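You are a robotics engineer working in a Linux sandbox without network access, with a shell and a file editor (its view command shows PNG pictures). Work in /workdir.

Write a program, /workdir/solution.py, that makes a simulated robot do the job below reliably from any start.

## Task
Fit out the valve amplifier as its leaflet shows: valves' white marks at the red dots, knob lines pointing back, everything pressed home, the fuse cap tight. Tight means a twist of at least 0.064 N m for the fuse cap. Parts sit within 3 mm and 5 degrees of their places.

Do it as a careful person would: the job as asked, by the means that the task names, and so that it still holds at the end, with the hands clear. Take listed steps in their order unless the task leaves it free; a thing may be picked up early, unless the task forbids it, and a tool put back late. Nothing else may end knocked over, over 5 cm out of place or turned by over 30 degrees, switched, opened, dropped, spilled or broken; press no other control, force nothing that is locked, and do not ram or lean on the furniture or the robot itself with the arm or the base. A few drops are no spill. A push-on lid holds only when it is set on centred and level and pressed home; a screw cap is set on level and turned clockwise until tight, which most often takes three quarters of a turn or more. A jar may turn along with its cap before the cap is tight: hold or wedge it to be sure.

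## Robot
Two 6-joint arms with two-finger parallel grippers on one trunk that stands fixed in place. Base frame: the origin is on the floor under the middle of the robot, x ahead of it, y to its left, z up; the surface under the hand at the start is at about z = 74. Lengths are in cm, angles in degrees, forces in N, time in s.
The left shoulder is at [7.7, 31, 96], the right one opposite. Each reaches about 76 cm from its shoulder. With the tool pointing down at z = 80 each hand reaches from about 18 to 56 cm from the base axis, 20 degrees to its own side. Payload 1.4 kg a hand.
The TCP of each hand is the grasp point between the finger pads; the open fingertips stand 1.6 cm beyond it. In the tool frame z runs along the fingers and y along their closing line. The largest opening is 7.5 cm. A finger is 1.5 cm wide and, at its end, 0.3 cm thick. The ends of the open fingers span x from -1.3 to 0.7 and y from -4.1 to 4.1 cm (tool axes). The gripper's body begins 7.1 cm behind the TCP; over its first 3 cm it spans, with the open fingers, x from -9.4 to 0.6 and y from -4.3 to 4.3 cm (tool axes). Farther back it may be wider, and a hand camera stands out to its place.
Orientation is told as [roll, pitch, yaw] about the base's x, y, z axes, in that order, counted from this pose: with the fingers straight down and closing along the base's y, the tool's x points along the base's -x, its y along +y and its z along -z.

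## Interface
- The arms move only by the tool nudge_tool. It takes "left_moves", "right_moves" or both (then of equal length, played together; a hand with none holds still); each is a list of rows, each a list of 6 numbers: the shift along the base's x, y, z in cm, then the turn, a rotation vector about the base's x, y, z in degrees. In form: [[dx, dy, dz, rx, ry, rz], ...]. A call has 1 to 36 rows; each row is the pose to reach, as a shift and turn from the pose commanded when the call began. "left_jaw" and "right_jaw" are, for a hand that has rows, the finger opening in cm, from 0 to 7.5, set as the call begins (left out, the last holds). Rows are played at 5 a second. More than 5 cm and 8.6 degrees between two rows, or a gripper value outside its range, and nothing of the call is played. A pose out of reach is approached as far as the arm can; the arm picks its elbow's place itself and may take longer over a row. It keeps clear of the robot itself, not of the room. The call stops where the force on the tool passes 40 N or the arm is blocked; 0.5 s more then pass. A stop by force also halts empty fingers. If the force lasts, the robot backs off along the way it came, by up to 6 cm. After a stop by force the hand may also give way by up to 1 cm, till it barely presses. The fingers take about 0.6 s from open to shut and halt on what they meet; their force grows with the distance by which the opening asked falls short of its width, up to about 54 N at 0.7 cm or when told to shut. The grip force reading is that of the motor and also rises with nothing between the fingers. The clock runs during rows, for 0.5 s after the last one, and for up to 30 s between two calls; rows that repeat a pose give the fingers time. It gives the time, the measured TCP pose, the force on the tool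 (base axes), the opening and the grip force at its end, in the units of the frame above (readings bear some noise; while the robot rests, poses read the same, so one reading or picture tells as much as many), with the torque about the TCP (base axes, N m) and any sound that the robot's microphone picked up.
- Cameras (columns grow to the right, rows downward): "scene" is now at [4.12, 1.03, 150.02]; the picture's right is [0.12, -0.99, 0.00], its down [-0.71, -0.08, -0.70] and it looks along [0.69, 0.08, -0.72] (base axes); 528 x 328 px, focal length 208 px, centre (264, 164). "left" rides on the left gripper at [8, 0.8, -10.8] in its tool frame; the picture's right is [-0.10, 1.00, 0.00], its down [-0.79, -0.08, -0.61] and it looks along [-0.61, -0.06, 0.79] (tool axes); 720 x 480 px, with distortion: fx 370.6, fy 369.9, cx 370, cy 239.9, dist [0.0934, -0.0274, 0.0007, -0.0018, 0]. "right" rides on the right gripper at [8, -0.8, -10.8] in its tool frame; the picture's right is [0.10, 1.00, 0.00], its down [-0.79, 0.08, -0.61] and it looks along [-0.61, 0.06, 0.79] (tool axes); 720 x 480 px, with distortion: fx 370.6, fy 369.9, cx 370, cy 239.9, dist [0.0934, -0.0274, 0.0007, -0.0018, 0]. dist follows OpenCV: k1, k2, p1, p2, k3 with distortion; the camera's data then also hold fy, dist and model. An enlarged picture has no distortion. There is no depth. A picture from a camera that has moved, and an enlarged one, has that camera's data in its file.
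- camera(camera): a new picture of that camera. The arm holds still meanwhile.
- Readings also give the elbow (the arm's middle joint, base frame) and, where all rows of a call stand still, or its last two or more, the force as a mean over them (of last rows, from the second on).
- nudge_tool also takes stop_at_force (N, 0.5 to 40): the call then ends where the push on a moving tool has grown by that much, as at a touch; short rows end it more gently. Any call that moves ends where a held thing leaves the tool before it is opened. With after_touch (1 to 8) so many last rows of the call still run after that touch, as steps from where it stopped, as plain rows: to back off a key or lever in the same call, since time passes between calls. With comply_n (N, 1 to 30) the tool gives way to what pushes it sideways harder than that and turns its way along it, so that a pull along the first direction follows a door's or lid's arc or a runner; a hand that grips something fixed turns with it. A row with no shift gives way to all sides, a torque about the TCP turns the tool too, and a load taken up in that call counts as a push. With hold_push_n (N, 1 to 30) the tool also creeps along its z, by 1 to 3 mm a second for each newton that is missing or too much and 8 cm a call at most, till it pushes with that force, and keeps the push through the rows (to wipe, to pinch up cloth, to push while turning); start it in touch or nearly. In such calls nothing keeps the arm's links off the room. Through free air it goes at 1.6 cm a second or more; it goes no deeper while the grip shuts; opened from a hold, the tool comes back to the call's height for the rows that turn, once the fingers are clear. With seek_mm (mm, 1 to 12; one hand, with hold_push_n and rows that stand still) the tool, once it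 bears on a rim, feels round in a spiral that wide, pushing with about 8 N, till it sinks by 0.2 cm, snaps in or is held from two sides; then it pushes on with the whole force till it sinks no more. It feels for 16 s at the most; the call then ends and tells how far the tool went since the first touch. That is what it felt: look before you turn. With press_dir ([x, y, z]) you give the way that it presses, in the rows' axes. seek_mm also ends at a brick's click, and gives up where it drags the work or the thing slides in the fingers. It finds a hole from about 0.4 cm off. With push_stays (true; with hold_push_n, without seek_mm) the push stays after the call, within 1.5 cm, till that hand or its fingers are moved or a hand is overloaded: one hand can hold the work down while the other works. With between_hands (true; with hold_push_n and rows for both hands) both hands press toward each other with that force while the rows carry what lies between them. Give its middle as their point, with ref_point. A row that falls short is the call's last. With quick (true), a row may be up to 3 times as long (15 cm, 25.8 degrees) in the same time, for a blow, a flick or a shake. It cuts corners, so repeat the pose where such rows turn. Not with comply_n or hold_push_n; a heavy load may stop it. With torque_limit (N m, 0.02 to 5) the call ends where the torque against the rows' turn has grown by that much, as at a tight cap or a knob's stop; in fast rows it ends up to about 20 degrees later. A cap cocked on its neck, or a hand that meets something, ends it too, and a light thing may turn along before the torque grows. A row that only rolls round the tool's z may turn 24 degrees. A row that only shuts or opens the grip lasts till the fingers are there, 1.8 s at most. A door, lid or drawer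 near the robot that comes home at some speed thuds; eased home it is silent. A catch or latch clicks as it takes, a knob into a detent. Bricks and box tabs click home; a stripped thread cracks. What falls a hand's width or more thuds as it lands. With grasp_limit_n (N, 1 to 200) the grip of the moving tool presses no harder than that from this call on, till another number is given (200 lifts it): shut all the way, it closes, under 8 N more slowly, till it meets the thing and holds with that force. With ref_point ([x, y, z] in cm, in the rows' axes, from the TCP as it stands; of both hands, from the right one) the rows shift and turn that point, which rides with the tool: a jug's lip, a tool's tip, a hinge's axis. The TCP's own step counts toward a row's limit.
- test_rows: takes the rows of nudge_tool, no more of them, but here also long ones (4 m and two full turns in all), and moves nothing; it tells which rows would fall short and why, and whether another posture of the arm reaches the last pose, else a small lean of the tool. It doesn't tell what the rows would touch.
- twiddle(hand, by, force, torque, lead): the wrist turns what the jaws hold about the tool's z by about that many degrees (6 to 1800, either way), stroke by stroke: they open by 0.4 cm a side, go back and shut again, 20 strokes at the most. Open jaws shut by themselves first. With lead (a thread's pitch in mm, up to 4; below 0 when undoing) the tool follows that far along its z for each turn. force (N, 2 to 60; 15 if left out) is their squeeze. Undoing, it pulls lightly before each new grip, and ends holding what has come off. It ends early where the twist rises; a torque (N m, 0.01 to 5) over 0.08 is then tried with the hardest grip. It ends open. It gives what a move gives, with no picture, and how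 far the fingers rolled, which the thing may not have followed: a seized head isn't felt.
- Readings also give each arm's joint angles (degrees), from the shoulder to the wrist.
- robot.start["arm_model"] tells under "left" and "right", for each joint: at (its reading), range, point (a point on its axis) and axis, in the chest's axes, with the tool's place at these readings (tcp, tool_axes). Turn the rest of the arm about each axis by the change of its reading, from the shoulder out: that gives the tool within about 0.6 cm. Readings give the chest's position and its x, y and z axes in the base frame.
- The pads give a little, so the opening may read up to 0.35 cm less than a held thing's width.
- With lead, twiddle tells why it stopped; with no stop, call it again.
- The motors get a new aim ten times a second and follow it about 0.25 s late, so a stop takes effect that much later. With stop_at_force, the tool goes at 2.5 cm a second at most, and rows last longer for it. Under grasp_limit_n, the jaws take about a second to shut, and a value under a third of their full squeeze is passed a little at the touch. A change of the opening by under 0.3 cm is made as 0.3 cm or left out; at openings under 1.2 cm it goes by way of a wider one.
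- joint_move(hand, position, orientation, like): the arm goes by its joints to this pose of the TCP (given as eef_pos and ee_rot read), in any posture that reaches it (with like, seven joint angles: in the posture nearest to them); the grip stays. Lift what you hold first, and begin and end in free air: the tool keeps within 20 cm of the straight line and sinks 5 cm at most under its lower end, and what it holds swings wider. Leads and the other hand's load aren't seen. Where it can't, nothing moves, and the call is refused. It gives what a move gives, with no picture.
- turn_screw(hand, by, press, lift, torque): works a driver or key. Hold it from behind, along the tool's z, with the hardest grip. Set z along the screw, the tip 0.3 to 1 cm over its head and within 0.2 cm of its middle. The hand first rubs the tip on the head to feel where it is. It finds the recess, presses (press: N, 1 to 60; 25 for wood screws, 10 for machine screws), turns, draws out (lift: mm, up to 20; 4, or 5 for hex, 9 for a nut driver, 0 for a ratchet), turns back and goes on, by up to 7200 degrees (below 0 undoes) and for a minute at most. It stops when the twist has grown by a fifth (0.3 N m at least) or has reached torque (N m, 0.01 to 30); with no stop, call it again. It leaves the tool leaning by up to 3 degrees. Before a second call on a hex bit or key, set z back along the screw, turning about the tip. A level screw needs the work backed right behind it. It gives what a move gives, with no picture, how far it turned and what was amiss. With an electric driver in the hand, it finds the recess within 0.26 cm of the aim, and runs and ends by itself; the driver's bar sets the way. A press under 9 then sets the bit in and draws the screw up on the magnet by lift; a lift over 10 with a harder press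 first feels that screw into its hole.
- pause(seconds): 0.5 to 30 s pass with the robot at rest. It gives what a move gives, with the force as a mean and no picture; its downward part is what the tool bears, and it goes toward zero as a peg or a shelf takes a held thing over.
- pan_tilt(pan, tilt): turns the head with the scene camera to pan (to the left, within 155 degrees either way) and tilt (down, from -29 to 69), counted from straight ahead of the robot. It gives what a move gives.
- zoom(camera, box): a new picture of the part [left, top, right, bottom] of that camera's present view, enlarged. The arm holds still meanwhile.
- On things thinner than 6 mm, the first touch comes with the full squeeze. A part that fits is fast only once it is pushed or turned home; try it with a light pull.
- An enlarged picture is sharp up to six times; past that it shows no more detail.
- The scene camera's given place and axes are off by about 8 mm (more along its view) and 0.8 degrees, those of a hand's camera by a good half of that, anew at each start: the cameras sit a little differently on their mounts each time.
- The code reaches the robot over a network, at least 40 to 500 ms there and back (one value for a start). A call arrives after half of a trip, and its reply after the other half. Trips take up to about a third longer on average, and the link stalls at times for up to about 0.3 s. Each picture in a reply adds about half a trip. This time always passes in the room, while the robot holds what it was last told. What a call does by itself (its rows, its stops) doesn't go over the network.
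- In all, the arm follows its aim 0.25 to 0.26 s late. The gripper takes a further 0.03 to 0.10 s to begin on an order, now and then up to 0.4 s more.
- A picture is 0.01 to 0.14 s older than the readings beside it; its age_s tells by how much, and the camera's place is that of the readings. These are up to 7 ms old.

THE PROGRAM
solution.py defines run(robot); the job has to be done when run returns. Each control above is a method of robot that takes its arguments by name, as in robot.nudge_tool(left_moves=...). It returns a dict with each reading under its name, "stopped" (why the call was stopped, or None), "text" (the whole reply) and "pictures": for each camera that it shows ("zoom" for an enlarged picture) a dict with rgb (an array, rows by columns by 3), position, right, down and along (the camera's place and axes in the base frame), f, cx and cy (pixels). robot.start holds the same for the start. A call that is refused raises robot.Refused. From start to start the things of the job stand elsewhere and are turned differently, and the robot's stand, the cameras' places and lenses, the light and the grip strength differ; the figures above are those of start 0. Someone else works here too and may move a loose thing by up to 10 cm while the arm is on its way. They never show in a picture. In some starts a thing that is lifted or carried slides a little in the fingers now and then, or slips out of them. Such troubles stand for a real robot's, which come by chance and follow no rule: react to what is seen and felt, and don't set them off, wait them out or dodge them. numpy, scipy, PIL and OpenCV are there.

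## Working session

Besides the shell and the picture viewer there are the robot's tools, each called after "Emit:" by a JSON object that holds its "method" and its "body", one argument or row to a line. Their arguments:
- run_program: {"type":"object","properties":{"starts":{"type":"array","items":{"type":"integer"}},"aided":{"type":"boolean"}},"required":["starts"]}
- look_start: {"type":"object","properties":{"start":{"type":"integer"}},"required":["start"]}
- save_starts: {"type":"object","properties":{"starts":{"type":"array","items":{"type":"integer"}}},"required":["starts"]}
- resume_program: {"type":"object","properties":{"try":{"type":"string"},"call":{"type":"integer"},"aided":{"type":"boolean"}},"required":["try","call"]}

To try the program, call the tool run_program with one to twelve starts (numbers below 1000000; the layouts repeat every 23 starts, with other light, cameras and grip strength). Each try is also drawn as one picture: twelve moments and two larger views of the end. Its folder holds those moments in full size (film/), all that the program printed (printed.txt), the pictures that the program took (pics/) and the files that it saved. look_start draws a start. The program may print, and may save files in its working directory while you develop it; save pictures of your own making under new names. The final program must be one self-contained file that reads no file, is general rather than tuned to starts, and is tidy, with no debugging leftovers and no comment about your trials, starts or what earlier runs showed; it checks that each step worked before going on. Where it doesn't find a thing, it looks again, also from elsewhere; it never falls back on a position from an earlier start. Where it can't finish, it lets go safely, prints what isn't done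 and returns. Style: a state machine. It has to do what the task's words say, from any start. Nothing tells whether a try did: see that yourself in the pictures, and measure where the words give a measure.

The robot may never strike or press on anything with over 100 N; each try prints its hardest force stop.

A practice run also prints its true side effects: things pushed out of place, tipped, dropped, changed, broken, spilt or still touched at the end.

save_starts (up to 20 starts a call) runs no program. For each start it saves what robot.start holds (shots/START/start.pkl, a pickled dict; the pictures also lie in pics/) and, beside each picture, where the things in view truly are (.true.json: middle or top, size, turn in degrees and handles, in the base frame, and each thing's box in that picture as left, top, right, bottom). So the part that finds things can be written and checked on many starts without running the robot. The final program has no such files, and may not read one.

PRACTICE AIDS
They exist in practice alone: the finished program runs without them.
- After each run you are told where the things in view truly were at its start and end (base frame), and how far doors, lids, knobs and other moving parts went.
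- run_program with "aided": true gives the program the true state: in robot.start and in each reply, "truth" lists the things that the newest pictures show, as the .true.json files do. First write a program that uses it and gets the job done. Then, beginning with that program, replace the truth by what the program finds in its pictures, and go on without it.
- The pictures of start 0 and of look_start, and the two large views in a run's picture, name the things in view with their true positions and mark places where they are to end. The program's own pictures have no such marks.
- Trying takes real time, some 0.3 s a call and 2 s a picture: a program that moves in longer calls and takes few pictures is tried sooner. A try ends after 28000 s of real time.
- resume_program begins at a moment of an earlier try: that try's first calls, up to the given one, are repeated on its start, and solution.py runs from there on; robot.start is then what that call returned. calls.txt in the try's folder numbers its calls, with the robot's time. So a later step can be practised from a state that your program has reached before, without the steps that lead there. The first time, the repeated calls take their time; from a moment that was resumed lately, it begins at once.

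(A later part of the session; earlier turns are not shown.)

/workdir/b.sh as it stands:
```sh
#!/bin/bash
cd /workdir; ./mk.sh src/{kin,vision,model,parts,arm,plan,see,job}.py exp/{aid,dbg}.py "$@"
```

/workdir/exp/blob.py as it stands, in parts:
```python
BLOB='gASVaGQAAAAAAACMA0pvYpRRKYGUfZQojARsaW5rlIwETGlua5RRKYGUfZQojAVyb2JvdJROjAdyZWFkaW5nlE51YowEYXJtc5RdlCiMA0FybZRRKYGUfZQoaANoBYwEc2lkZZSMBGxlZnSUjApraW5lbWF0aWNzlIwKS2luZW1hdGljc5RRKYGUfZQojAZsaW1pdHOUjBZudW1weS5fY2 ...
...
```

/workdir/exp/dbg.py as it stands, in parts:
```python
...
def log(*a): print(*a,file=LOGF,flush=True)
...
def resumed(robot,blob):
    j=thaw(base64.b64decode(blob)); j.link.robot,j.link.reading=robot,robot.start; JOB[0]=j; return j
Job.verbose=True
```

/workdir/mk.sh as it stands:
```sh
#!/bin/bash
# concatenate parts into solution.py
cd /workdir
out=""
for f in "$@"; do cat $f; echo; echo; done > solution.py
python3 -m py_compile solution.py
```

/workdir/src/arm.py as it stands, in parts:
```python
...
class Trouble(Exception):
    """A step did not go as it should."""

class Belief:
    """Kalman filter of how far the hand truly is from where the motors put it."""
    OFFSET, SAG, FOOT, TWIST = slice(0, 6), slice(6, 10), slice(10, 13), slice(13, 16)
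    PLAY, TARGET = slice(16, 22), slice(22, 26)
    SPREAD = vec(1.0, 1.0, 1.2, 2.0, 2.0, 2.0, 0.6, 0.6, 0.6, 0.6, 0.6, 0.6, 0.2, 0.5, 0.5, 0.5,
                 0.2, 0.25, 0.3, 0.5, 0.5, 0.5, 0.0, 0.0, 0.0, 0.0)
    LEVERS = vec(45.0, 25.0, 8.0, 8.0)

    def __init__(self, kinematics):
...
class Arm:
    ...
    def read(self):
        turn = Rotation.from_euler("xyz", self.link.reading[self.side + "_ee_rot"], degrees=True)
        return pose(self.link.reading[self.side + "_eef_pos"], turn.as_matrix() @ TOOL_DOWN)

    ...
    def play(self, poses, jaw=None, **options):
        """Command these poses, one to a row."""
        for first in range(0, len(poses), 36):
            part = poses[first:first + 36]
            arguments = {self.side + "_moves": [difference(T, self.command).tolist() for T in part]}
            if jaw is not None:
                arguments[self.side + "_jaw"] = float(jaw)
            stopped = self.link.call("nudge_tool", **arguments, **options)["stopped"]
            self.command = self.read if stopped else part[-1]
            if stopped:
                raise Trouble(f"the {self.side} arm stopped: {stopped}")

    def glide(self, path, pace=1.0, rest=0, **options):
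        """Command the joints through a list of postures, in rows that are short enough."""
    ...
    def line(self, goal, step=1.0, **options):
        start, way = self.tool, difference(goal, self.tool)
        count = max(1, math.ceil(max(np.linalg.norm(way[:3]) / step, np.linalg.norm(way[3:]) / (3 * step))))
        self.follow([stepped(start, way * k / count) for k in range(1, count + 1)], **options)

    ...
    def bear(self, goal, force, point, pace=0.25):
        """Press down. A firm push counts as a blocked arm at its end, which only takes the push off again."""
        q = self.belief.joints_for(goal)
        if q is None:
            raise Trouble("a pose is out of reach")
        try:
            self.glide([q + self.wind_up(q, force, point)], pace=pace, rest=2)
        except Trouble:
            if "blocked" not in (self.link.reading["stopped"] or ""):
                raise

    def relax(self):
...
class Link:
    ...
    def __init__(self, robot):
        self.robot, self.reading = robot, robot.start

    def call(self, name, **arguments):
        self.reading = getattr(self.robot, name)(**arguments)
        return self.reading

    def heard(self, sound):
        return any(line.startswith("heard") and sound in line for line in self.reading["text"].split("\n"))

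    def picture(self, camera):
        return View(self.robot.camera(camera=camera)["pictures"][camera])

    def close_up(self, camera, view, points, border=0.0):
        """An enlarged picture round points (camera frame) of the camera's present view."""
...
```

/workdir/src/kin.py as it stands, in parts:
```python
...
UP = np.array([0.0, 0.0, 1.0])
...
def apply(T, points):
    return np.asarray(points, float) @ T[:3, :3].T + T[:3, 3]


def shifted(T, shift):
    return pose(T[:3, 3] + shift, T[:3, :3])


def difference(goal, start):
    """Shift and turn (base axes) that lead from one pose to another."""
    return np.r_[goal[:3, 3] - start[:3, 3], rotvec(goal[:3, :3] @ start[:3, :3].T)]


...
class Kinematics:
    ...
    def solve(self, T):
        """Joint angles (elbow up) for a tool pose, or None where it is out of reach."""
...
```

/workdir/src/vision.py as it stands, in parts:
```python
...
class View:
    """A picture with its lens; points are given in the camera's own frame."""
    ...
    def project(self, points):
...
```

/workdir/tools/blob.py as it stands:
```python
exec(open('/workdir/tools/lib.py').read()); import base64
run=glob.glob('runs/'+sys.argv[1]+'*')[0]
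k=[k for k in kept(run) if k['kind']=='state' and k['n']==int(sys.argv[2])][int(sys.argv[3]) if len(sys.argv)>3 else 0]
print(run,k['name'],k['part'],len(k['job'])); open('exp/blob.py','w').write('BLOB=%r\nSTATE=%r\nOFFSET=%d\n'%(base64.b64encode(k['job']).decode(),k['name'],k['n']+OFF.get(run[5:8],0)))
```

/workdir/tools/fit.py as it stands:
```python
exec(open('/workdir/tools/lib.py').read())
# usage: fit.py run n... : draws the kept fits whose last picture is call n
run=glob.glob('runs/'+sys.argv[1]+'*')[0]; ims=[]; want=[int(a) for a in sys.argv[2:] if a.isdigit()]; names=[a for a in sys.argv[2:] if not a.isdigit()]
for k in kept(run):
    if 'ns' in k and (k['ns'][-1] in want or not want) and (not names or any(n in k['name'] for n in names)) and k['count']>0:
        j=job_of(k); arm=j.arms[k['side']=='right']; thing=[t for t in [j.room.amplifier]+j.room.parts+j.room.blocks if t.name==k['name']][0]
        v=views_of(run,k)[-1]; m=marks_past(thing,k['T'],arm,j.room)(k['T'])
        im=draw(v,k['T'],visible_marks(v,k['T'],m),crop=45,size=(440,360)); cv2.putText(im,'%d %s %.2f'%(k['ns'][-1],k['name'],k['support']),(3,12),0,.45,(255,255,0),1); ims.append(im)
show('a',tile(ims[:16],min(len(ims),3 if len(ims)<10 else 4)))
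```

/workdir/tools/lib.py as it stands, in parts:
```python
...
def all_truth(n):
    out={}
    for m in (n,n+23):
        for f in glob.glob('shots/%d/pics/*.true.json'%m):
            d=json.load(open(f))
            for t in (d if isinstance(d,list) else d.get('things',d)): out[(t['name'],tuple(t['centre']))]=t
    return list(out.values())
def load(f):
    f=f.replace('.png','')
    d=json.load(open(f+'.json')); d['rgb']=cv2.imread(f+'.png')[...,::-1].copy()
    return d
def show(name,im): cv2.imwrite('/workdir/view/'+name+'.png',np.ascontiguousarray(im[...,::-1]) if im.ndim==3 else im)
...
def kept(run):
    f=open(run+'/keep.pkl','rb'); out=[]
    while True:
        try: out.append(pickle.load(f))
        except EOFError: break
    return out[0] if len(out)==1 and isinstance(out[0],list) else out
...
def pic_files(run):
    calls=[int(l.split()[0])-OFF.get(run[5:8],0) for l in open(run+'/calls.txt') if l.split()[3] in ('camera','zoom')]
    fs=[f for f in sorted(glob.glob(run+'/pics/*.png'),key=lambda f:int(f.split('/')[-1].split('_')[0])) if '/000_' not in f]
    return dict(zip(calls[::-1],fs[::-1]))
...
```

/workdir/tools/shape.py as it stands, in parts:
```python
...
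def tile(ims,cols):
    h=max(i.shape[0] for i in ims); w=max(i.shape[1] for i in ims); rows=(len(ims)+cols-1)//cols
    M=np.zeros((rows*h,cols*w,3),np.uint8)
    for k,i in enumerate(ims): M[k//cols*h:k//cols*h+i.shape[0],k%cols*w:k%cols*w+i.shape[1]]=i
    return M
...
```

```bash
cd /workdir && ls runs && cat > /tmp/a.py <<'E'
exec(open('/workdir/tools/lib.py').read())
for run in ('runs/017_start0','runs/021_start0','runs/022_start0','runs/024_start0'):
    last=None
    for k in kept(run):
        if 'reading' in k:
            r=k['reading']; s='left' if k['side']=='right' else 'right'; p=(s,r[s+'_eef_pos'],r[s+'_ee_rot'])
            if p!=last: print(run[5:8],k['ns'],p)
            last=p
E
python3 /tmp/a.py; grep -n "blocked\|stopp\|force on" runs/0{17,21,22,24}_start0/log.txt | cut -c1-60,200-400 | head -20
```

```text
001_start0
004_start0
005_start0
006_start0
007_start0
008_start0
009_start0
010_start0
011_start0
012_start0
013_start10
013_start2
013_start21
013_start31
014_start0
015_start0
016_start0
017_start0
018_start0
019_start0
020_start0
021_start0
022_start0
023_start0
024_start0
017 [2] ('left', [27.19, 44.85, 98.84], [0.6, 0.0, 0.2])
017 [25] ('left', [27.2, 44.85, 98.84], [0.6, 0.0, 0.2])
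017 [30] ('left', [27.19, 44.85, 98.84], [0.6, 0.0, 0.2])
017 [46] ('left', [27.2, 44.85, 98.84], [0.6, 0.0, 0.2])
017 [50] ('left', [27.19, 44.85, 98.84], [0.6, 0.0, 0.2])
017 [54] ('left', [27.2, 44.85, 98.84], [0.6, 0.0, 0.2])
021 [4] ('left', [27.2, 44.85, 98.84], [0.6, 0.0, 0.2])
021 [10] ('left', [27.2, 44.84, 98.84], [0.6, 0.0, 0.2])
021 [15] ('left', [27.2, 44.85, 98.84], [0.6, 0.0, 0.2])
021 [33] ('left', [27.2, 44.84, 98.84], [0.6, 0.0, 0.2])
021 [38] ('left', [27.19, 44.85, 98.84], [0.6, 0.0, 0.2])
021 [41] ('left', [27.2, 44.85, 98.84], [0.6, 0.0, 0.2])
021 [56] ('right', [26.86, -45.92, 97.26], [-0.5, 2.6, 6.1])
021 [58] ('right', [26.85, -45.92, 97.26], [-0.5, 2.6, 6.1])
021 [60] ('right', [26.82, -45.91, 97.26], [-0.5, 2.6, 6.1])
021 [63] ('right', [26.81, -45.91, 97.26], [-0.5, 2.6, 6.1])
021 [66] ('right', [26.8, -45.91, 97.26], [-0.5, 2.6, 6.1])
021 [71] ('right', [26.77, -45.91, 97.26], [-0.4, 2.6, 6.1])
021 [77] ('right', [26.75, -45.9, 97.26], [-0.4, 2.6, 6.1])
021 [82] ('right', [26.74, -45.9, 97.26], [-0.4, 2.6, 6.1])
021 [86] ('right', [26.73, -45.9, 97.27], [-0.4, 2.6, 6.1])
021 [91] ('right', [26.72, -45.9, 97.27], [-0.4, 2.6, 6.1])
021 [96] ('right', [26.71, -45.89, 97.27], [-0.4, 2.6, 6.1])
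021 [107] ('right', [26.7, -45.89, 97.27], [-0.4, 2.6, 6.1])
021 [112] ('right', [26.69, -45.89, 97.27], [-0.4, 2.6, 6.0])
021 [120] ('right', [26.68, -45.88, 97.28], [-0.4, 2.6, 6.1])
021 [124] ('right', [26.67, -45.88, 97.28], [-0.4, 2.6, 6.0])
021 [126] ('right', [26.67, -45.87, 97.29], [-0.4, 2.6, 6.1])
021 [133] ('right', [26.66, -45.87, 97.29], [-0.4, 2.6, 6.1])
021 [138] ('right', [26.66, -45.87, 97.3], [-0.4, 2.5, 6.0])
021 [143] ('right', [26.65, -45.87, 97.3], [-0.4, 2.5, 6.1])
021 [147] ('right', [26.65, -45.87, 97.31], [-0.4, 2.5, 6.1])
021 [158] ('right', [26.65, -45.86, 97.31], [-0.4, 2.5, 6.1])
021 [162] ('right', [26.65, -45.86, 97.32], [-0.4, 2.5, 6.1])
021 [173] ('right', [26.64, -45.86, 97.32], [-0.4, 2.5, 6.1])
021 [178] ('right', [26.64, -45.86, 97.33], [-0.4, 2.5, 6.1])
021 [204] ('right', [26.64, -45.85, 97.34], [-0.4, 2.5, 6.1])
021 [209] ('right', [26.63, -45.85, 97.34], [-0.4, 2.5, 6.1])
022 [242] ('right', [26.65, -45.89, 97.29], [-0.4, 2.6, 6.0])
022 [245] ('right', [26.64, -45.89, 97.29], [-0.4, 2.6, 6.0])
022 [252] ('right', [26.64, -45.88, 97.3], [-0.4, 2.5, 6.0])
022 [258] ('right', [26.63, -45.88, 97.3], [-0.4, 2.5, 6.1])
022 [262] ('right', [26.63, -45.88, 97.31], [-0.4, 2.5, 6.1])
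022 [275] ('right', [26.63, -45.87, 97.32], [-0.4, 2.5, 6.1])
022 [278] ('right', [26.62, -45.87, 97.32], [-0.4, 2.5, 6.1])
022 [287] ('right', [26.62, -45.87, 97.33], [-0.4, 2.5, 6.1])
024 [275] ('right', [26.63, -45.87, 97.32], [-0.4, 2.5, 6.1])
024 [279] ('right', [26.62, -45.87, 97.32], [-0.4, 2.5, 6.1])
024 [287] ('right', [26.62, -45.87, 97.33], [-0.4, 2.5, 6.1])
024 [311] ('right', [26.61, -45.86, 97.34], [-0.4, 2.5, 6.1])
024 [323] ('right', [26.61, -45.86, 97.35], [-0.4, 2.4, 6.1])
024 [334] ('right', [26.61, -45.86, 97.36], [-0.4, 2.4, 6.1])
024 [348] ('right', [26.61, -45.85, 97.36], [-0.4, 2.4, 6.1])
024 [360] ('right', [26.6, -45.85, 97.37], [-0.4, 2.4, 6.1])
024 [374] ('right', [26.6, -45.85, 97.37], [-0.3, 2.4, 6.1])
024 [388] ('right', [26.63, -45.83, 97.39], [-0.3, 2.4, 6.1])
024 [427] ('right', [26.63, -45.82, 97.39], [-0.3, 2.4, 6.1])
024 [440] ('right', [26.63, -45.82, 97.4], [-0.3, 2.4, 6.1])
024 [453] ('right', [26.62, -45.82, 97.4], [-0.3, 2.4, 6.1])
024 [481] ('left', [26.3, 46.56, 98.83], [0.6, -0.1, 5.1])
024 [486] ('left', [26.27, 46.56, 98.83], [0.5, -0.1, 5.1])
024 [493] ('left', [26.23, 46.55, 98.83], [0.5, -0.1, 5.1])
024 [503] ('left', [26.18, 46.56, 98.85], [0.5, -0.1, 5.2])
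024 [509] ('left', [26.17, 46.56, 98.85], [0.5, -0.1, 5.2])
024 [514] ('left', [26.16, 46.56, 98.86], [0.5, -0.1, 5.2])
024 [518] ('left', [26.15, 46.56, 98.86], [0.5, -0.1, 5.2])
024 [522] ('left', [26.13, 46.57, 98.86], [0.5, -0.1, 5.2])
024 [533] ('left', [26.11, 46.56, 98.87], [0.5, -0.1, 5.2])
024 [542] ('left', [26.1, 46.56, 98.88], [0.5, -0.1, 5.2])
024 [549] ('left', [26.09, 46.56, 98.88], [0.5, -0.1, 5.2])
024 [558] ('left', [26.08, 46.56, 98.89], [0.5, -0.1, 5.2])
runs/017_start0/log.txt:154:   #117 nudge6 t=199 off=[-0.06 (right hand): the arm was blocked; the commanded pose is now the measured one
runs/017_start0/log.txt:168:    raise Trouble(f"the {self.si
runs/017_start0/log.txt:169:<run_path>.Trouble: the right ar
runs/021_start0/log.txt:2:   #1 nudge12 t=194 off=[-0.24  0.ght hand): the arm was blocked; the commanded pose is now the measured one heard: snap
runs/021_start0/log.txt:59:   #46 nudge15 t=269 off=[-0.26 -right hand): the arm was blocked; the commanded pose is now the measured one heard: snap
runs/024_start0/log.txt:338:   #560 nudge2 t=893 off=[-0.53 right hand): the held thing left the tool; the commanded pose is now the measured one
runs/024_start0/log.txt:352:    raise Trouble(f"the {self.si
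runs/024_start0/log.txt:353:<run_path>.Trouble: the right ar
```

```bash
cd /workdir && grep -n -A14 "^\[47[0-9]\] \(rel\|cho\)" runs/024_start0/log.txt | cut -c1-230 | head -40; sed -n '474,484p' runs/024_start0/calls.txt | cut -c1-300; grep -n -B3 -A12 "approach shield" runs/021_start0/log.txt | cut -c1-230
```

```text
241:[475] release fuse cap t=780 cpu=10 
242-   #476 nudge4 t=782 off=[  0.02  -0.22   0.05  -0.98  -0.01 -67.56] tr=[-0.02 -0.03  0.    0.03 -0.01 -0.02] Fz=-0 Mz=0.0 o=2.84/0.1 T(48.0, -6.5, 81.6)/-20/0 
243-   #477 nudge5 t=784 p=[47.6  -6.02 86.54] tr=[-0.03 -1.16 -0.12  0.07 -0.06 -0.06] Fz=-1 Mz=0.0 o=2.84/0.0 T(48.0, -6.5, 81.6)/-20/0 
244-  #478 sight amplifier 0.81/66 dtool=[-0.06  0.18 -0.13  0.69 -0.14 -0.21]   0.1s
245-  #478 sight fuse cap 0.74/107 dtool=[ 0.01 -0.03  0.02 -0.07 -0.03 -0.  ] at=[47.98 -6.45 80.53] -68 d=[ 0.01  0.17 -0.   -0.02] T(48.0, -6.5, 81.6)/-20/0  0.3s
246:[478] choose fuse cap t=784 cpu=10 
247-[478] approach small knob t=784 cpu=10 
248-   #479 nudge0 t=792 p=[ 26.21 -45.69  97.45] tr=[-0.49 -1.51 -2.1   1.47 -1.47  0.47] Fz=-0 Mz=-0.03 o=3.56/0.1 T(57.2, -35.2, 74.9)/-6/0 
249-   #480 nudge13 t=796 p=[ 52.1  -35.96  80.76] tr=[ 0.15 -1.54  1.44 -2.36 -0.87  1.5 ] Fz=2 Mz=0.0 o=3.28/0.0 T(57.2, -35.2, 74.9)/-6/0 
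250-  #481 sight small knob 0.75/137 dtool=[-0.17 -0.02 -0.22 -0.1   0.42 -0.02] at=[ 56.14 -35.17  74.01] -4 d=[-1.06  0.03  0.01  1.98] T(57.2, -35.2, 74.9)/-6/0  0.8s
251-[481] reach small knob t=796 cpu=13 ('right', 35, 10, 10, 1.3)
252-   #482 nudge5 t=799 p=[ 53.47 -35.57  76.43] tr=[ 0.2  -1.46  1.25 -2.5  -0.98  1.25] Fz=1 Mz=-0.02 o=3.28/0.1 T(57.2, -35.2, 74.9)/-6/0 
253-   #483 nudge1 t=800 p=[ 53.57 -35.28  76.59] tr=[ 0.16 -3.32  0.93 -1.86 -0.91  1.49] Fz=-1 Mz=0.0 o=3.28/0.0 T(57.2, -35.2, 74.9)/-6/0 
254-   #484 nudge1 t=801 p=[ 53.85 -35.53  77.19] tr=[ 0.13 -2.99  0.99 -1.67 -0.41  1.64] Fz=-2 Mz=0.02 o=3.28/0.1 T(57.2, -35.2, 74.9)/-6/0 
255-   #485 nudge1 t=802 p=[ 53.99 -35.41  77.2 ] tr=[ 0.06 -2.46  0.77 -1.97 -0.72  1.39] Fz=-0 Mz=0.0 o=3.28/0.1 T(57.2, -35.2, 74.9)/-6/0 
256-  #486 sight small knob 0.80/137 dtool=[-0.02 -0.    0.   -0.02  0.05  0.  ] at=[ 56.18 -35.19  74.01] -5 d=[ 0.04 -0.02 -0.   -0.53] T(57.2, -35.2, 74.9)/-6/0  0.1s
257-   #487 nudge3 t=804 p=[ 54.38 -35.6   75.28] tr=[ 0.45  0.21  0.63 -3.98 -0.24  1.8 ] Fz=7 Mz=0.1 o=3.28/0.2 T(57.2, -35.2, 74.9)/-6/0 
258-   #488 nudge1 t=805 p=[ 55.29 -35.42  75.41] tr=[ 0.35 -0.46  1.31 -3.26 -1.05  1.59] Fz=2 Mz=0.0 o=3.28/0.1 T(57.2, -35.2, 74.9)/-6/0 
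259-   #489 nudge1 t=806 p=[ 55.14 -35.39  75.36] tr=[ 0.3  -1.41  1.23 -0.44 -1.28  1.38] Fz=1 Mz=-0.07 o=3.28/0.3 T(57.2, -35.2, 74.9)/-6/0 
260-   #490 nudge1 t=808 p=[ 55.2  -35.28  75.46] tr=[ 0.18 -2.25  1.12 -0.96 -1.68  1.73] Fz=-0 Mz=0.03 o=3.28/0.0 T(57.2, -35.2, 74.9)/-6/0 
474 778.6 s nudge_tool
475 779.9 s nudge_tool
476 781.7 s nudge_tool
477 783.6 s nudge_tool
478 784.0 s camera
479 792.0 s nudge_tool
480 795.6 s nudge_tool
481 795.9 s camera
482 798.9 s nudge_tool
483 800.0 s nudge_tool
484 801.0 s nudge_tool
66-   #52 nudge7 t=277 p=[53.09 10.49 89.53] tr=[ 0.02 -2.35  0.58 -1.91  0.45 -0.1 ] Fz=-2 Mz=-0.04 o=3.56/0.0 T(53.8, 10.8, 83.9)/0/0 
67-  #53 sight driver 0.75/275 dtool=[-0.09 -0.03 -0.13 -0.19  0.2   0.04] at=[53.83 10.95 80.96] 1 d=[0.12 0.03 0.   0.71] T(53.8, 10.8, 83.9)/0/0  1.0s
68-[53] choose driver t=277 cpu=14 
69:[53] approach shield t=277 cpu=14 
70-   #54 nudge0 t=285 p=[27.2  44.84 98.84] tr=[-0.03 -0.01  0.01 -0.   -0.   -0.03] Fz=-0 Mz=-0.01 o=7.49/0.1 T(62.6, 26.3, 78.8)/-22/0 
71-   #55 nudge16 t=290 p=[39.5   6.23 97.19] tr=[ 0.37  0.76 -1.06 -0.04  0.22  0.49] Fz=-1 Mz=0.0 o=7.49/0.1 T(62.6, 26.3, 78.8)/-22/0 
72-  #56 sight amplifier 0.88/263 dtool=[-0.43  0.11 -0.08 -2.05  1.21  1.9 ]   1.6s
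73-   #57 nudge5 t=294 p=[46.17  3.44 87.99] tr=[-0.11  0.38 -0.08 -0.61  0.3  -0.37] Fz=-1 Mz=0.01 o=7.49/0.1 T(62.6, 26.3, 78.8)/-22/0 
74-  #58 sight amplifier 0.95/248 dtool=[-0.2  -0.13 -0.11 -0.08  0.07 -0.18]   1.0s
75-   #59 nudge13 t=300 p=[57.64 26.83 88.77] tr=[-0.08  0.71 -0.86  0.57 -0.09 -0.31] Fz=-1 Mz=0.04 o=5.4/0.0 T(62.6, 26.3, 78.8)/-22/0 
76-  #60 sight shield 0.88/172 dtool=[ 0.09 -0.    0.11 -0.   -0.22  0.  ] at=[62.27 26.31 74.  ] -22 d=[-0.33  0.01 -0.    0.02] T(62.6, 26.3, 78.8)/-22/0  0.9s
77-[60] reach shield t=300 cpu=20 ('left', 35, 15, -10, 1.5)
78-   #61 nudge7 t=303 p=[60.15 26.44 83.97] tr=[ 0.08  0.72 -0.69 -0.22  0.05 -0.35] Fz=0 Mz=-0.01 o=5.4/0.2 T(62.6, 26.3, 78.8)/-22/0 
79-   #62 nudge1 t=304 p=[60.42 26.55 84.13] tr=[ 0.05  0.66 -0.63 -0.17  0.06 -0.25] Fz=1 Mz=-0.01 o=5.4/0.0 T(62.6, 26.3, 78.8)/-22/0 
80-  #63 sight shield 0.86/193 dtool=[ 0.01  0.08  0.03  0.07 -0.09  0.05] at=[62.3  26.18 74.  ] -21 d=[ 0.02 -0.13 -0.    0.55] T(62.6, 26.3, 78.8)/-22/0  0.1s
81-   #64 nudge5 t=307 p=[62.06 26.2  81.38] tr=[ 0.23  0.68 -0.29 -0.24 -0.02  0.49] Fz=2 Mz=-0.01 o=5.4/0.1 T(62.6, 26.3, 78.8)/-22/0 
```

```bash
cd /workdir && sed -n '1,8p;56,68p' runs/021_start0/log.txt | cut -c1-260; sed -n '150,158p' runs/017_start0/log.txt | cut -c1-260; sed -n '330,340p' runs/024_start0/log.txt | cut -c1-260; python3 - <<'E'
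exec(open('/workdir/tools/lib.py').read())
k=[k for k in kept('runs/024_start0') if 'reading' in k][-1]
print(k['reading'].keys()); print(k['reading']['text'][:2500])
E
```

```text
[0] press output L t=190 cpu=0 
   #1 nudge12 t=194 off=[-0.24  0.08 -0.03  0.01  0.38  0.32] tr=[-0.1   9.43  5.43 14.23 -5.72  0.06] Fz=20 Mz=0.03 o=3.71/32.8 T(53.8, 4.7, 84.9)/0/0 stopped in row 12 (right hand): the arm was blocked; the commanded pose is now the measured one heard: snap
   #2 nudge2 t=196 off=[-0.24  0.09  0.    0.08  0.38  0.29] tr=[ 0.01  0.05 -0.02 -0.01  0.03 -0.05] Fz=2 Mz=0.01 o=3.71/32.6 T(53.8, 4.7, 84.9)/0/0 
   #3 nudge2 t=197 off=[-0.24  0.09  0.    0.08  0.38  0.29] tr=[0. 0. 0. 0. 0. 0.] Fz=1 Mz=-0.02 o=3.71/31.8 T(53.8, 4.7, 84.9)/0/0 
  #4 sight amplifier 0.78/67 dtool=[ 0.1  -0.07  0.02  0.   -0.18 -0.18]  off=[-0.12  0.02  0.02  0.08  0.2   0.12] 0.1s
  #5 held output L 0.93/223 dtool=[0. 0. 0. 0. 0. 0.] dheld=[ 0.1  -0.02  0.05 -0.23 -1.12 -0.52] off=[-0.03 -0.    0.08 -0.15 -0.92 -0.41] 0.2s
[5] release output L t=197 cpu=1 
   #6 nudge4 t=200 off=[-0.32 -0.13 -0.08 -0.48 -0.23 -0.29] tr=[-0.02 -0.07  0.13 -0.81  0.23 -0.05] Fz=0 Mz=-0.06 o=4.5/0.0 T(53.8, 4.7, 84.9)/0/0 
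   #44 nudge6 t=264 off=[-0.31  0.06  0.42 -0.33  0.8   0.38] tr=[-0.1   2.19  2.13  4.05 -1.05 -0.05] Fz=6 Mz=0.01 o=2.66/31.9 T(53.9, 10.8, 84.5)/0/2 
  #45 height 0.68 read 0.42 at 6.0 N T(53.9, 10.8, 84.5)/0/2
[45] press driver t=264 cpu=13 
   #46 nudge15 t=269 off=[-0.26 -0.07 -0.05 -0.58  0.62  0.28] tr=[-0.08  9.72  6.78 17.96 -5.57  0.21] Fz=24 Mz=0.0 o=2.66/32.2 T(53.8, 10.8, 83.9)/0/1 stopped in row 15 (right hand): the arm was blocked; the commanded pose is now the measured one heard: snap
   #47 nudge2 t=270 off=[-0.27 -0.04 -0.02 -0.55  0.74  0.36] tr=[ 0.02 -0.03  0.19 -0.22  0.14 -0.01] Fz=-1 Mz=-0.08 o=2.66/31.9 T(53.8, 10.8, 83.9)/0/1 
   #48 nudge2 t=271 off=[-0.27 -0.04 -0.02 -0.55  0.74  0.36] tr=[0. 0. 0. 0. 0. 0.] Fz=0 Mz=-0.03 o=2.66/32.0 T(53.8, 10.8, 83.9)/0/1 
  #49 sight amplifier 0.69/29 dtool=[ 0.07  0.03  0.03  0.14 -0.1  -0.03]  off=[-0.19 -0.    0.01 -0.41  0.63  0.33] 0.4s
  #50 held driver 0.86/221 dtool=[0. 0. 0. 0. 0. 0.] dheld=[ 0.1   0.02  0.05  0.25 -1.09 -0.14] off=[-0.09  0.02  0.06 -0.16 -0.46  0.2 ] 0.2s
[50] release driver t=271 cpu=13 
   #51 nudge4 t=274 off=[-0.39 -0.13 -0.32 -0.86  0.69  0.41] tr=[ 0.03 -0.62  1.12 -1.85  0.41 -0.1 ] Fz=0 Mz=-0.02 o=3.56/0.0 T(53.8, 10.8, 83.9)/0/1 
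   #52 nudge7 t=277 p=[53.09 10.49 89.53] tr=[ 0.02 -2.35  0.58 -1.91  0.45 -0.1 ] Fz=-2 Mz=-0.04 o=3.56/0.0 T(53.8, 10.8, 83.9)/0/0 
  #53 sight driver 0.75/275 dtool=[-0.09 -0.03 -0.13 -0.19  0.2   0.04] at=[53.83 10.95 80.96] 1 d=[0.12 0.03 0.   0.71] T(53.8, 10.8, 83.9)/0/0  1.0s
[53] choose driver t=277 cpu=14 
[113] press output L t=190 cpu=32 
   #114 nudge3 t=193 off=[-0.21  0.04  0.49  0.22  0.39  0.44] tr=[ 0.03  2.96  1.38  3.23 -0.96  0.15] Fz=7 Mz=0.04 o=3.71/32.2 T(53.9, 4.7, 85.4)/0/1 
   #115 nudge6 t=195 off=[-0.25  0.03  0.26  0.21  0.59  0.54] tr=[ 0.07  4.44  2.25  5.85 -1.83  0.19] Fz=12 Mz=0.0 o=3.71/32.9 T(53.9, 4.7, 85.4)/0/1 
   #116 nudge6 t=197 off=[-0.5  -0.01  0.03 -0.1   1.07  0.65] tr=[-0.03  5.9   3.33  7.82 -2.81  0.16] Fz=14 Mz=0.04 o=3.71/32.8 T(53.9, 4.7, 85.3)/0/1 
   #117 nudge6 t=199 off=[-0.06  0.08  0.47  0.04 -0.22  0.33] tr=[-0.11  7.86  4.12 11.32 -4.7   0.3 ] Fz=17 Mz=-0.02 o=3.71/32.7 T(53.9, 4.7, 85.3)/0/1 stopped in row 6 (right hand): the arm was blocked; the commanded pose is now the measured one
Traceback (most recent call last):
  File "solution.py", line 1491, in drive
    state=state()
  File "solution.py", line 1385, in press
   #553 nudge7 t=885 off=[ 0.55  0.38  1.29 -0.73  0.09 -0.07] tr=[ 0.02 -1.63  1.73 -1.    0.52  0.3 ] Fz=1 Mz=-0.03 o=1.87/30.1 T(48.9, 8.7, 81.6)/2/10 
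[553] align small knob t=885 cpu=18 
   #554 nudge2 t=887 off=[ 0.31  0.47  1.36 -0.21  0.62  0.43] tr=[ 0.15 -2.48  2.16 -0.95  0.24  0.52] Fz=0 Mz=-0.02 o=1.87/29.5 T(48.7, 8.7, 81.6)/3/10 
   #555 nudge1 t=888 off=[-0.05  0.13  1.4  -0.29  1.32 -0.21] tr=[ 0.16 -2.04  1.07  0.78  0.78  0.38] Fz=-1 Mz=0.0 o=1.87/29.7 T(48.4, 8.4, 81.7)/2/11 
   #556 nudge1 t=889 off=[-0.24 -0.07  1.31 -1.09  1.65  0.13] tr=[ 0.06 -2.32  0.91 -0.93  1.1  -0.03] Fz=-1 Mz=0.0 o=1.87/30.0 T(48.2, 8.2, 81.6)/2/12 
   #557 nudge1 t=890 off=[-0.16 -0.02  1.4  -0.81  1.51 -0.08] tr=[ 0.07 -2.22  0.75 -1.6   1.59  0.08] Fz=-1 Mz=0.03 o=1.87/29.9 T(48.2, 8.2, 81.6)/2/12 
  #558 sight amplifier 0.92/146 dtool=[-0.01 -0.05 -0.09 -0.07  0.09 -0.09]  off=[-0.18 -0.07  1.31 -0.88  1.59 -0.17] 0.1s
  #559 held small knob 0.99/92 dtool=[0. 0. 0. 0. 0. 0.] dheld=[-0.05 -0.02 -0.03 -2.4   9.23  0.32] off=[-0.23 -0.1   1.28 -3.26 10.83  0.11] 0.2s
   #560 nudge2 t=893 off=[-0.53 -0.73  2.04 -0.15  0.37 -1.11] tr=[ 0.15 -2.22  1.15 -2.48  1.28 -0.46] Fz=-0 Mz=-0.02 o=0.0/6.5 T(53.2, 7.5, 80.1)/45/0 stopped in row 2 (right hand): the held thing left the tool; the commanded pose is now the measured one
Traceback (most recent call last):
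  File "solution.py", line 1586, in drive
dict_keys(['stopped', 'text', 'time', 'left_eef_pos', 'left_ee_rot', 'left_wrist_force', 'left_torque', 'left_opening', 'left_finger_force', 'left_joint angles', 'left_elbow', 'right_eef_pos', 'right_ee_rot', 'right_wrist_force', 'right_torque', 'right_opening', 'right_finger_force', 'right_joint angles', 'right_elbow', "right joints allow a turn about the tool's z of", 'chest position', 'chest axes', 'head pan, tilt', 'stops so far', 'truth'])
time: 890.0
left_eef_pos: [26.08, 46.56, 98.89]
left_ee_rot: [0.5, -0.1, 5.2]
left_wrist_force: [0.4, 0.6, -1.2]
left_torque: [0.01, 0.02, 0.05]
left_opening: 2.84
left_finger_force: 0.0
left_joint angles: [-34.5, 5.2, 0.0, 97.1, 77.3, 90.4, -29.3]
left_elbow: [9.6, 32.49, 122.3]
right_eef_pos: [46.62, 8.24, 82.77]
right_ee_rot: [-1.5, -38.1, 13.3]
right_wrist_force: [5.1, 5.5, -1.2]
right_torque: [0.0, 0.09, 0.03]
right_opening: 1.87
right_finger_force: 29.9
right_joint angles: [47.6, 50.5, 0.0, 71.6, 25.7, 111.7, 28.5]
right_elbow: [21.12, -13.5, 112.8]
right joints allow a turn about the tool's z of: [90.0, -150.0]
chest position: [0.02, -0.01, 96.0]
chest axes: [[1.0, 0.0, 0.0], [0.0, 1.0, 0.0], [0.0, 0.0, 1.0]]
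head pan, tilt: [6.7, 45.9]
stops so far: 2
```

```bash
cd /workdir && python3 tools/blob.py 024 478 1 && cat > exp/s1.py <<'E'
def run(robot):
    j=resumed(robot,BLOB); a=j.arm=j.arms[1]; j.verbose=False
    def wig(tag):
        q=a.kinematics.solve(a.command); m=[]
        for s in (3,-3):
            a.glide([q+s],rest=2); a.glide([q],rest=2); m.append(a.trail); 
        log(tag,m[0],m[1],'mean',(m[0]+m[1])/2)
    log('trail',a.trail); wig('before')
    for k in range(2):
        r=j.link.reading; before=a.read; t=r['time']
        pos=list(r['right_eef_pos']); ori=list(r['right_ee_rot'])
        if k: pos[2]+=2; before=shifted(before,UP*2)
        r=j.link.call('joint_move',hand='right',position=pos,orientation=ori,like=r['right_joint angles'])
        log(r['text'][:400]); log('took',r['time']-t,'moved',difference(a.read,before))
        a.command=before; log('trail',a.trail); wig('after')
E
./b.sh exp/blob.py exp/s1.py
```

```text
runs/024_start0 approach small knob 25753
```

Emit:
{"method": "resume_program", "body": {
  "try": "024_start0",
  "call": 478,
  "aided": true
}}

```text
start 0: the program ran to its end; ended at 807 s after 14 calls; force stops 0; side effects: none; picture: runs/025_start0/film.png
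truly, at the start (base frame, cm): small driver valve middle [44.7, -25.1, 79.0], turned -37.0 degrees; black output valve middle [43.7, -18.0, 79.9], turned -52.0 degrees; black output valve middle [51.8, -24.2, 79.9], turned -122.0 degrees; red rectifier valve middle [50.8, -17.0, 79.6], turned -102.0 degrees; valve shield middle [62.6, 26.3, 78.8], turned -112.0 degrees; fuse cap middle [41.5, 24.3, 75.1], turned -111.0 degrees; large knob middle [36.9, 15.9, 74.9], turned -51.0 degrees; small knob middle [57.2, -35.2, 74.9], turned -96.0 degrees; black key middle [48.2, 34.0, 75.3], turned -89.0 degrees; white high c key middle [50.7, 44.4, 74.8], turned -91.0 degrees; white d key middle [50.7, 49.8, 74.8], turned -92.0 degrees; white f key middle [50.7, 39.0, 74.8], turned -91.0 degrees; white a key middle [50.7, 55.2, 74.8], turned -92.0 degrees; black key middle [60.0, 34.0, 75.3], turned -88.0 degrees; fuse block middle [54.7, 24.8, 74.8], turned -90.0 degrees; valve block middle [47.8, -21.1, 75.0], turned -82.0 degrees
truly, at the end (base frame, cm): black output valve middle [53.8, -1.1, 84.9], turned -90.0 degrees; black output valve middle [53.8, 4.7, 84.9], turned -90.0 degrees; red rectifier valve middle [53.8, -6.9, 84.6], turned -90.0 degrees; valve shield middle [53.8, 10.8, 84.0], turned -116.0 degrees; fuse cap middle [48.0, -6.5, 81.6], turned -110.0 degrees; large knob middle [36.9, 15.9, 74.9], turned -51.0 degrees; small knob middle [57.2, -35.2, 74.9], turned -96.0 degrees; valve amplifier middle [54.0, 2.0, 79.7], turned -90.0 degrees; valve block middle [47.5, -21.2, 75.0], turned -83.0 degrees; amplifier leaflet middle [82.8, 3.6, 87.3], turned -77.0 degrees
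```

```bash
cd /workdir && cat runs/025_start0/log.txt
```

```text
trail [-0.45 -1.47 -2.17  1.5  -1.47  0.52]
before [-0.59 -1.77 -2.3   0.95 -1.83  0.55] [-0.15 -0.79 -1.82  1.63 -1.36  0.84] mean [-0.37 -1.28 -2.06  1.29 -1.6   0.69]
time: 792.1
left_eef_pos: [48.23, -6.34, 86.82]
left_ee_rot: [2.1, -34.2, -54.7]
left_wrist_force: [0.3, 0.0, -0.9]
left_torque: [-0.02, -0.07, -0.01]
left_opening: 2.84
left_finger_force: 0.1
left_joint angles: [39.8, 46.6, 0.0, 68.6, 31.1, 83.8, -12.3]
left_elbow: [22.3, 16.4, 114.2]
right_eef_pos: [26.69, -46.06, 97.8]
right_ee_rot: [-0.9, 1.3, 6.0]
right_wrist_force: [-0.1, -0.6, -0.3]
right_t
took 1.1000000000000227 moved [ 0.   -0.03  0.01  0.01 -0.1  -0.1 ]
trail [ 0.1   0.03  0.01  0.04  0.06 -0.  ]
after [-0.01 -0.54 -0.46 -0.12 -0.34 -0.23] [0.24 0.2  0.56 0.06 0.24 0.14] mean [ 0.11 -0.17  0.05 -0.03 -0.05 -0.04]
time: 799.8
left_eef_pos: [48.28, -6.34, 86.89]
left_ee_rot: [2.2, -34.3, -54.7]
left_wrist_force: [0.8, -0.8, -0.8]
left_torque: [0.0, -0.03, -0.01]
left_opening: 2.84
left_finger_force: 0.1
left_joint angles: [39.8, 46.5, 0.0, 68.5, 31.1, 83.8, -12.3]
left_elbow: [22.21, 16.5, 114.2]
right_eef_pos: [26.75, -46.19, 99.96]
right_ee_rot: [-1.0, 0.8, 5.8]
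right_wrist_force: [-2.2, 1.5, -2.4]
right_t
took 1.099999999999909 moved [-0.13  0.01 -0.11  0.18  0.22 -0.2 ]
trail [ 0.16 -0.01 -0.28  0.    0.04 -0.04]
after [-0.4  -0.36 -0.63 -0.14 -0.34 -0.31] [-0.02  0.48  0.61 -0.19  0.3  -0.12] mean [-0.21  0.06 -0.01 -0.16 -0.02 -0.22]
```

```bash
cd /workdir && python3 - <<'E'
import re
s=open('src/arm.py').read()
s=s.replace('''            self.command = self.read if stopped else part[-1]
            if stopped:
                raise Trouble(f"the {self.side} arm stopped: {stopped}")
''','''            self.command = part[-1]
            if stopped:
                self.anchor()
                raise Stopped(f"the {self.side} arm {stopped}")

    def anchor(self):
        """Command the pose that the arm has now. Rows count from the command, which a stop leaves unknown."""
        reading, self.command = self.link.reading, self.read
        try:
            self.link.call("joint_move", hand=self.side, position=reading[self.side + "_eef_pos"],
                           orientation=reading[self.side + "_ee_rot"], like=reading[self.side + "_joint angles"])
        except self.link.robot.Refused:
            pass
''')
s=s.replace('''class Belief:''','''class Stopped(Trouble):
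    """A move was cut short."""


class Belief:''',1)
s=s.replace('''        except Trouble:
            if "blocked" not in (self.link.reading["stopped"] or ""):
                raise
''','''        except Stopped as stop:
            if "blocked" not in str(stop):
                raise
''')
s=s.replace('''        self.reading = getattr(self.robot, name)(**arguments)
        return self.reading

    def heard(self, sound):
        return any(line.startswith("heard") and sound in line for line in self.reading["text"].split("\\n"))
''','''        self.reading = getattr(self.robot, name)(**arguments)
        self.sounds += [line for line in self.reading["text"].split("\\n") if line.startswith("heard")]
        return self.reading

    def heard(self, sound):
        """Whether this sound came since the last such question."""
        sounds, self.sounds = self.sounds, []
        return any(sound in line for line in sounds)
''')
s=s.replace("self.robot, self.reading = robot, robot.start\n","self.robot, self.reading, self.sounds = robot, robot.start, []\n")
open('src/arm.py','w').write(s)
s=open('exp/dbg.py').read()
s=s.replace("j.link.robot,j.link.reading=robot,robot.start; JOB[0]=j; return j","j.link.robot,j.link.reading,j.link.sounds=robot,robot.start,[]; JOB[0]=j; return j")
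open('exp/dbg.py','w').write(s)
E
python3 tools/fit.py 024 knob; grep -n "held small\|sight small" runs/024_start0/log.txt | cut -c1-200
```

```text
250:  #481 sight small knob 0.75/137 dtool=[-0.17 -0.02 -0.22 -0.1   0.42 -0.02] at=[ 56.14 -35.17  74.01] -4 d=[-1.06  0.03  0.01  1.98] T(57.2, -35.2, 74.9)/-6/0  0.8s
256:  #486 sight small knob 0.80/137 dtool=[-0.02 -0.    0.   -0.02  0.05  0.  ] at=[ 56.18 -35.19  74.01] -5 d=[ 0.04 -0.02 -0.   -0.53] T(57.2, -35.2, 74.9)/-6/0  0.1s
263:  #493 sight small knob 0.76/137 dtool=[-0.03  0.04  0.01 -0.01  0.08  0.04] at=[ 56.26 -35.28  74.  ] -5 d=[ 0.08 -0.09 -0.   -0.17] T(57.2, -35.2, 74.9)/-6/0  0.1s
277:  #504 held small knob 0.90/89 dtool=[0. 0. 0. 0. 0. 0.] dheld=[ 0.17 -0.01 -0.1   0.12  0.08 -0.57] off=[-0.87 -0.06  3.23 -0.75  3.21  0.58] 0.1s
284:  #510 held small knob 0.90/91 dtool=[0. 0. 0. 0. 0. 0.] dheld=[ 0.01 -0.   -0.01 -1.04  3.24  0.27] off=[-0.04  0.11  1.44 -1.99  4.37  0.71] 0.1s
310:  #534 held small knob 0.92/92 dtool=[0. 0. 0. 0. 0. 0.] dheld=[-0.    0.   -0.01 -0.52  2.18 -0.53] off=[-0.11 -0.09  1.38 -1.37  3.82 -0.33] 0.1s
337:  #559 held small knob 0.99/92 dtool=[0. 0. 0. 0. 0. 0.] dheld=[-0.05 -0.02 -0.03 -2.4   9.23  0.32] off=[-0.23 -0.1   1.28 -3.26 10.83  0.11] 0.2s
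```

View /workdir/view/a.png

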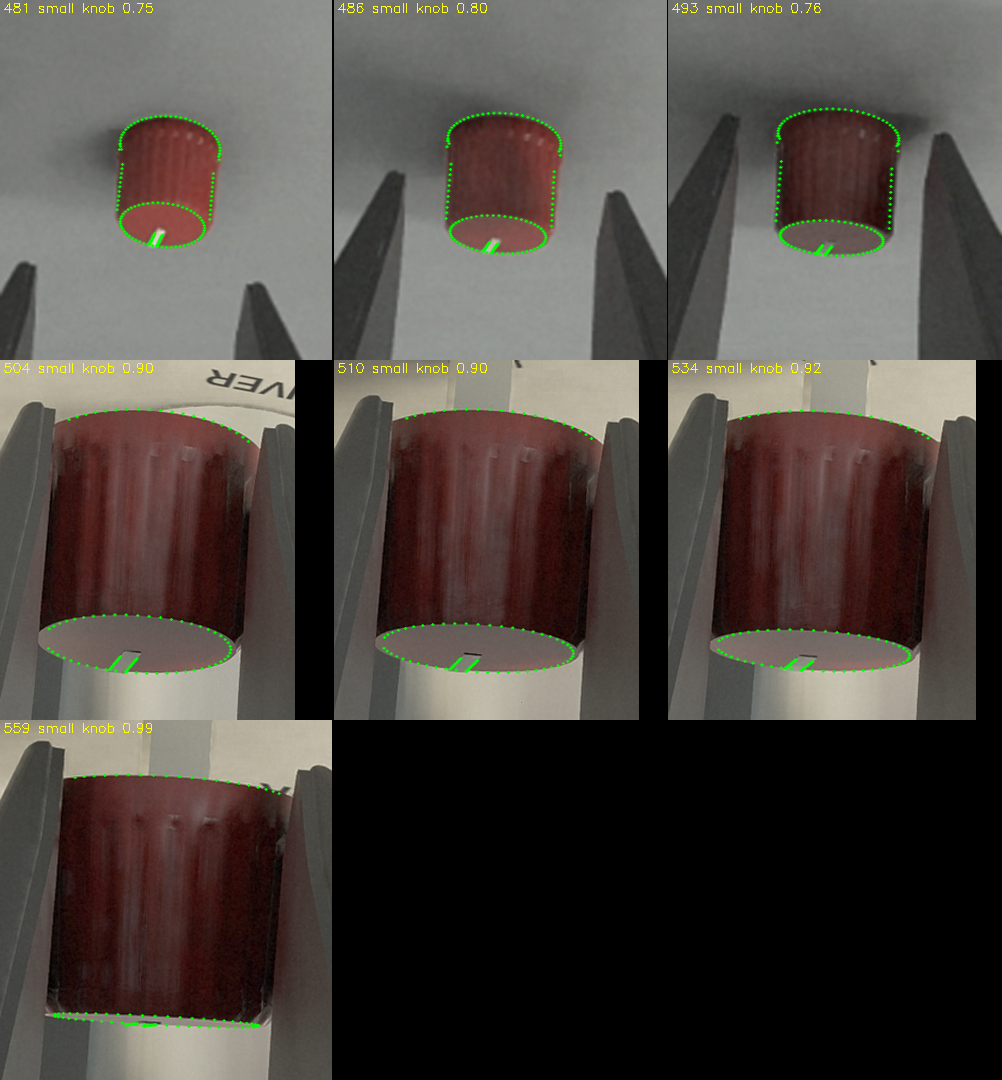

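```bash
cd /workdir && cat tools/shape.py; python3 - <<'E'
exec(open('/workdir/tools/lib.py').read())
for t in all_truth(0):
    if 'knob' in t['name'] or 'cap' in t['name']: print(t)
run='runs/024_start0'; f=pic_files(run)
ims=[]
for n in (504,534):
    im=load(f[n])['rgb']; print(im.shape); ims.append(np.clip((im/255.)**.7*300,0,255).astype(np.uint8))
for n in (481,486):
    im=load(f[n])['rgb']; k=[k for k in kept(run) if k.get('ns')==[n] and k['name']=='small knob'][0]; c=View(load(f[n])).project(apply(k['T'],(0,0,1))).astype(int)
    ims.append(cv2.resize(im[c[1]-50:c[1]+50,c[0]-75:c[0]+75],(720,480),interpolation=cv2.INTER_CUBIC))
show('a',tile([cv2.resize(i,(720,480)) for i in ims],2))
E
```

```text
import sys; sys.path.insert(0,'/workdir/tools')
from common import *
exec(open('/workdir/src/vision.py').read())
def draw(view,T,marks,crop=None,scale=1,gamma=0.7,size=None):
    uv=view.project(apply(T,marks.points))
    im=(255*(view.rgb/255)**gamma).astype(np.uint8)
    x0=y0=0
    if crop is not None and len(uv):
        lo=np.maximum(uv.min(0)-crop,0).astype(int); hi=(uv.max(0)+crop).astype(int); x0,y0=lo
        im=im[y0:hi[1],x0:hi[0]]
    if im.size==0: return np.zeros((10,10,3),np.uint8)
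    if size: scale=min(size[0]/im.shape[1],size[1]/im.shape[0])
    im=cv2.resize(im,None,fx=scale,fy=scale,interpolation=cv2.INTER_CUBIC)
    for (u,v),s in zip(uv,marks.spot):
        cv2.circle(im,(int(((u-x0+.5)*scale-.5)*16),int(((v-y0+.5)*scale-.5)*16)),14,(0,255,0) if s==0 else (255,0,255),-1,cv2.LINE_AA,4)
    return im
def tile(ims,cols):
    h=max(i.shape[0] for i in ims); w=max(i.shape[1] for i in ims); rows=(len(ims)+cols-1)//cols
    M=np.zeros((rows*h,cols*w,3),np.uint8)
    for k,i in enumerate(ims): M[k//cols*h:k//cols*h+i.shape[0],k%cols*w:k%cols*w+i.shape[1]]=i
    return M
def shape_fit(obs,fn,g0,sig,reaches=(.3,.2,.1,.06,.04,.03,.03),free_pose=None,ties=None):
    """obs: list of (view,T object-in-camera); fn(g,eye,frozen)->Marks. Shape parameters g; optionally each pose free with sigma."""
    g0=np.array(g0,float); g=g0.copy(); Ts=[T for _,T in obs]; T0=list(Ts); n=len(g)
    for reach in reaches:
        H=np.zeros((n+6*len(obs),)*2); b=np.zeros(len(H)); H[:n,:n]=np.diag(1/np.array(sig,float)**2); b[:n]=-H[:n,:n]@(g-g0); stats=[]
        for k,(v,_) in enumerate(obs):
            T=Ts[k]; eye=inverse(T)[:3,3]; sl=np.s_[n+6*k:n+6*k+6]
            s=np.array(free_pose if free_pose is not None else [1e-5]*6); H[sl,sl]+=np.diag(1/s**2); b[sl]-=own_step(T,T0[k])/s**2
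            m,vis=fn(g,eye,T,k)
            vis=vis&v.contains(v.project(apply(T,m.points)))
            if vis.sum()<3: stats.append(0); continue
            mm=m[vis]; found,nrm,w=find_edges(v,T,mm,reach)
            px,slopes=pixel_slopes(v,T,mm.points); miss=((found-px)*nrm).sum(1)
            J=np.zeros((len(mm),len(H))); J[:,sl]=np.einsum('nk,nkp->np',nrm,slopes)
            for i in range(n):
                gg=g.copy(); gg[i]+=1e-4; m2,_=fn(gg,eye,T,None)
                if len(m2)==len(m): J[:,i]=((v.project(apply(T,m2.points[vis]))-px)*nrm).sum(1)/1e-4
            noise=np.maximum(.35*reach*v.focal[0]/apply(T,mm.points)[:,2],.6); w=w/(1+(miss/noise)**2)**2/noise**2
            H+=J.T@(J*w[:,None]); b+=J.T@(w*miss); stats.append(round(float((np.abs(miss)<1.5*noise).mean()),2))
        d=np.linalg.solve(H,b); g+=d[:n]; Ts=[nudged(T,d[n+6*k:n+6*k+6]) for k,T in enumerate(Ts)]
    return g,np.sqrt(np.diag(np.linalg.inv(H)))[:n],Ts,stats
{'name': 'fuse cap', 'centre': [41.5, 24.3, 75.1], 'size': [2.0, 2.0, 2.2], 'yaw': -111.0, 'tilt': 0, 'foot_top_z': [74.0, 76.2], 'box': [174, 184, 203, 211]}
{'name': 'large knob', 'centre': [36.9, 15.9, 74.9], 'size': [2.9, 2.9, 1.9], 'yaw': -51.0, 'tilt': 0, 'foot_top_z': [74.0, 75.9], 'box': [61, 140, 109, 178]}
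{'name': 'small knob', 'centre': [57.2, -35.2, 74.9], 'size': [2.1, 2.1, 1.9], 'yaw': -96.0, 'tilt': 0, 'foot_top_z': [74.0, 75.9]}
(482, 720, 3)
(482, 720, 3)
```

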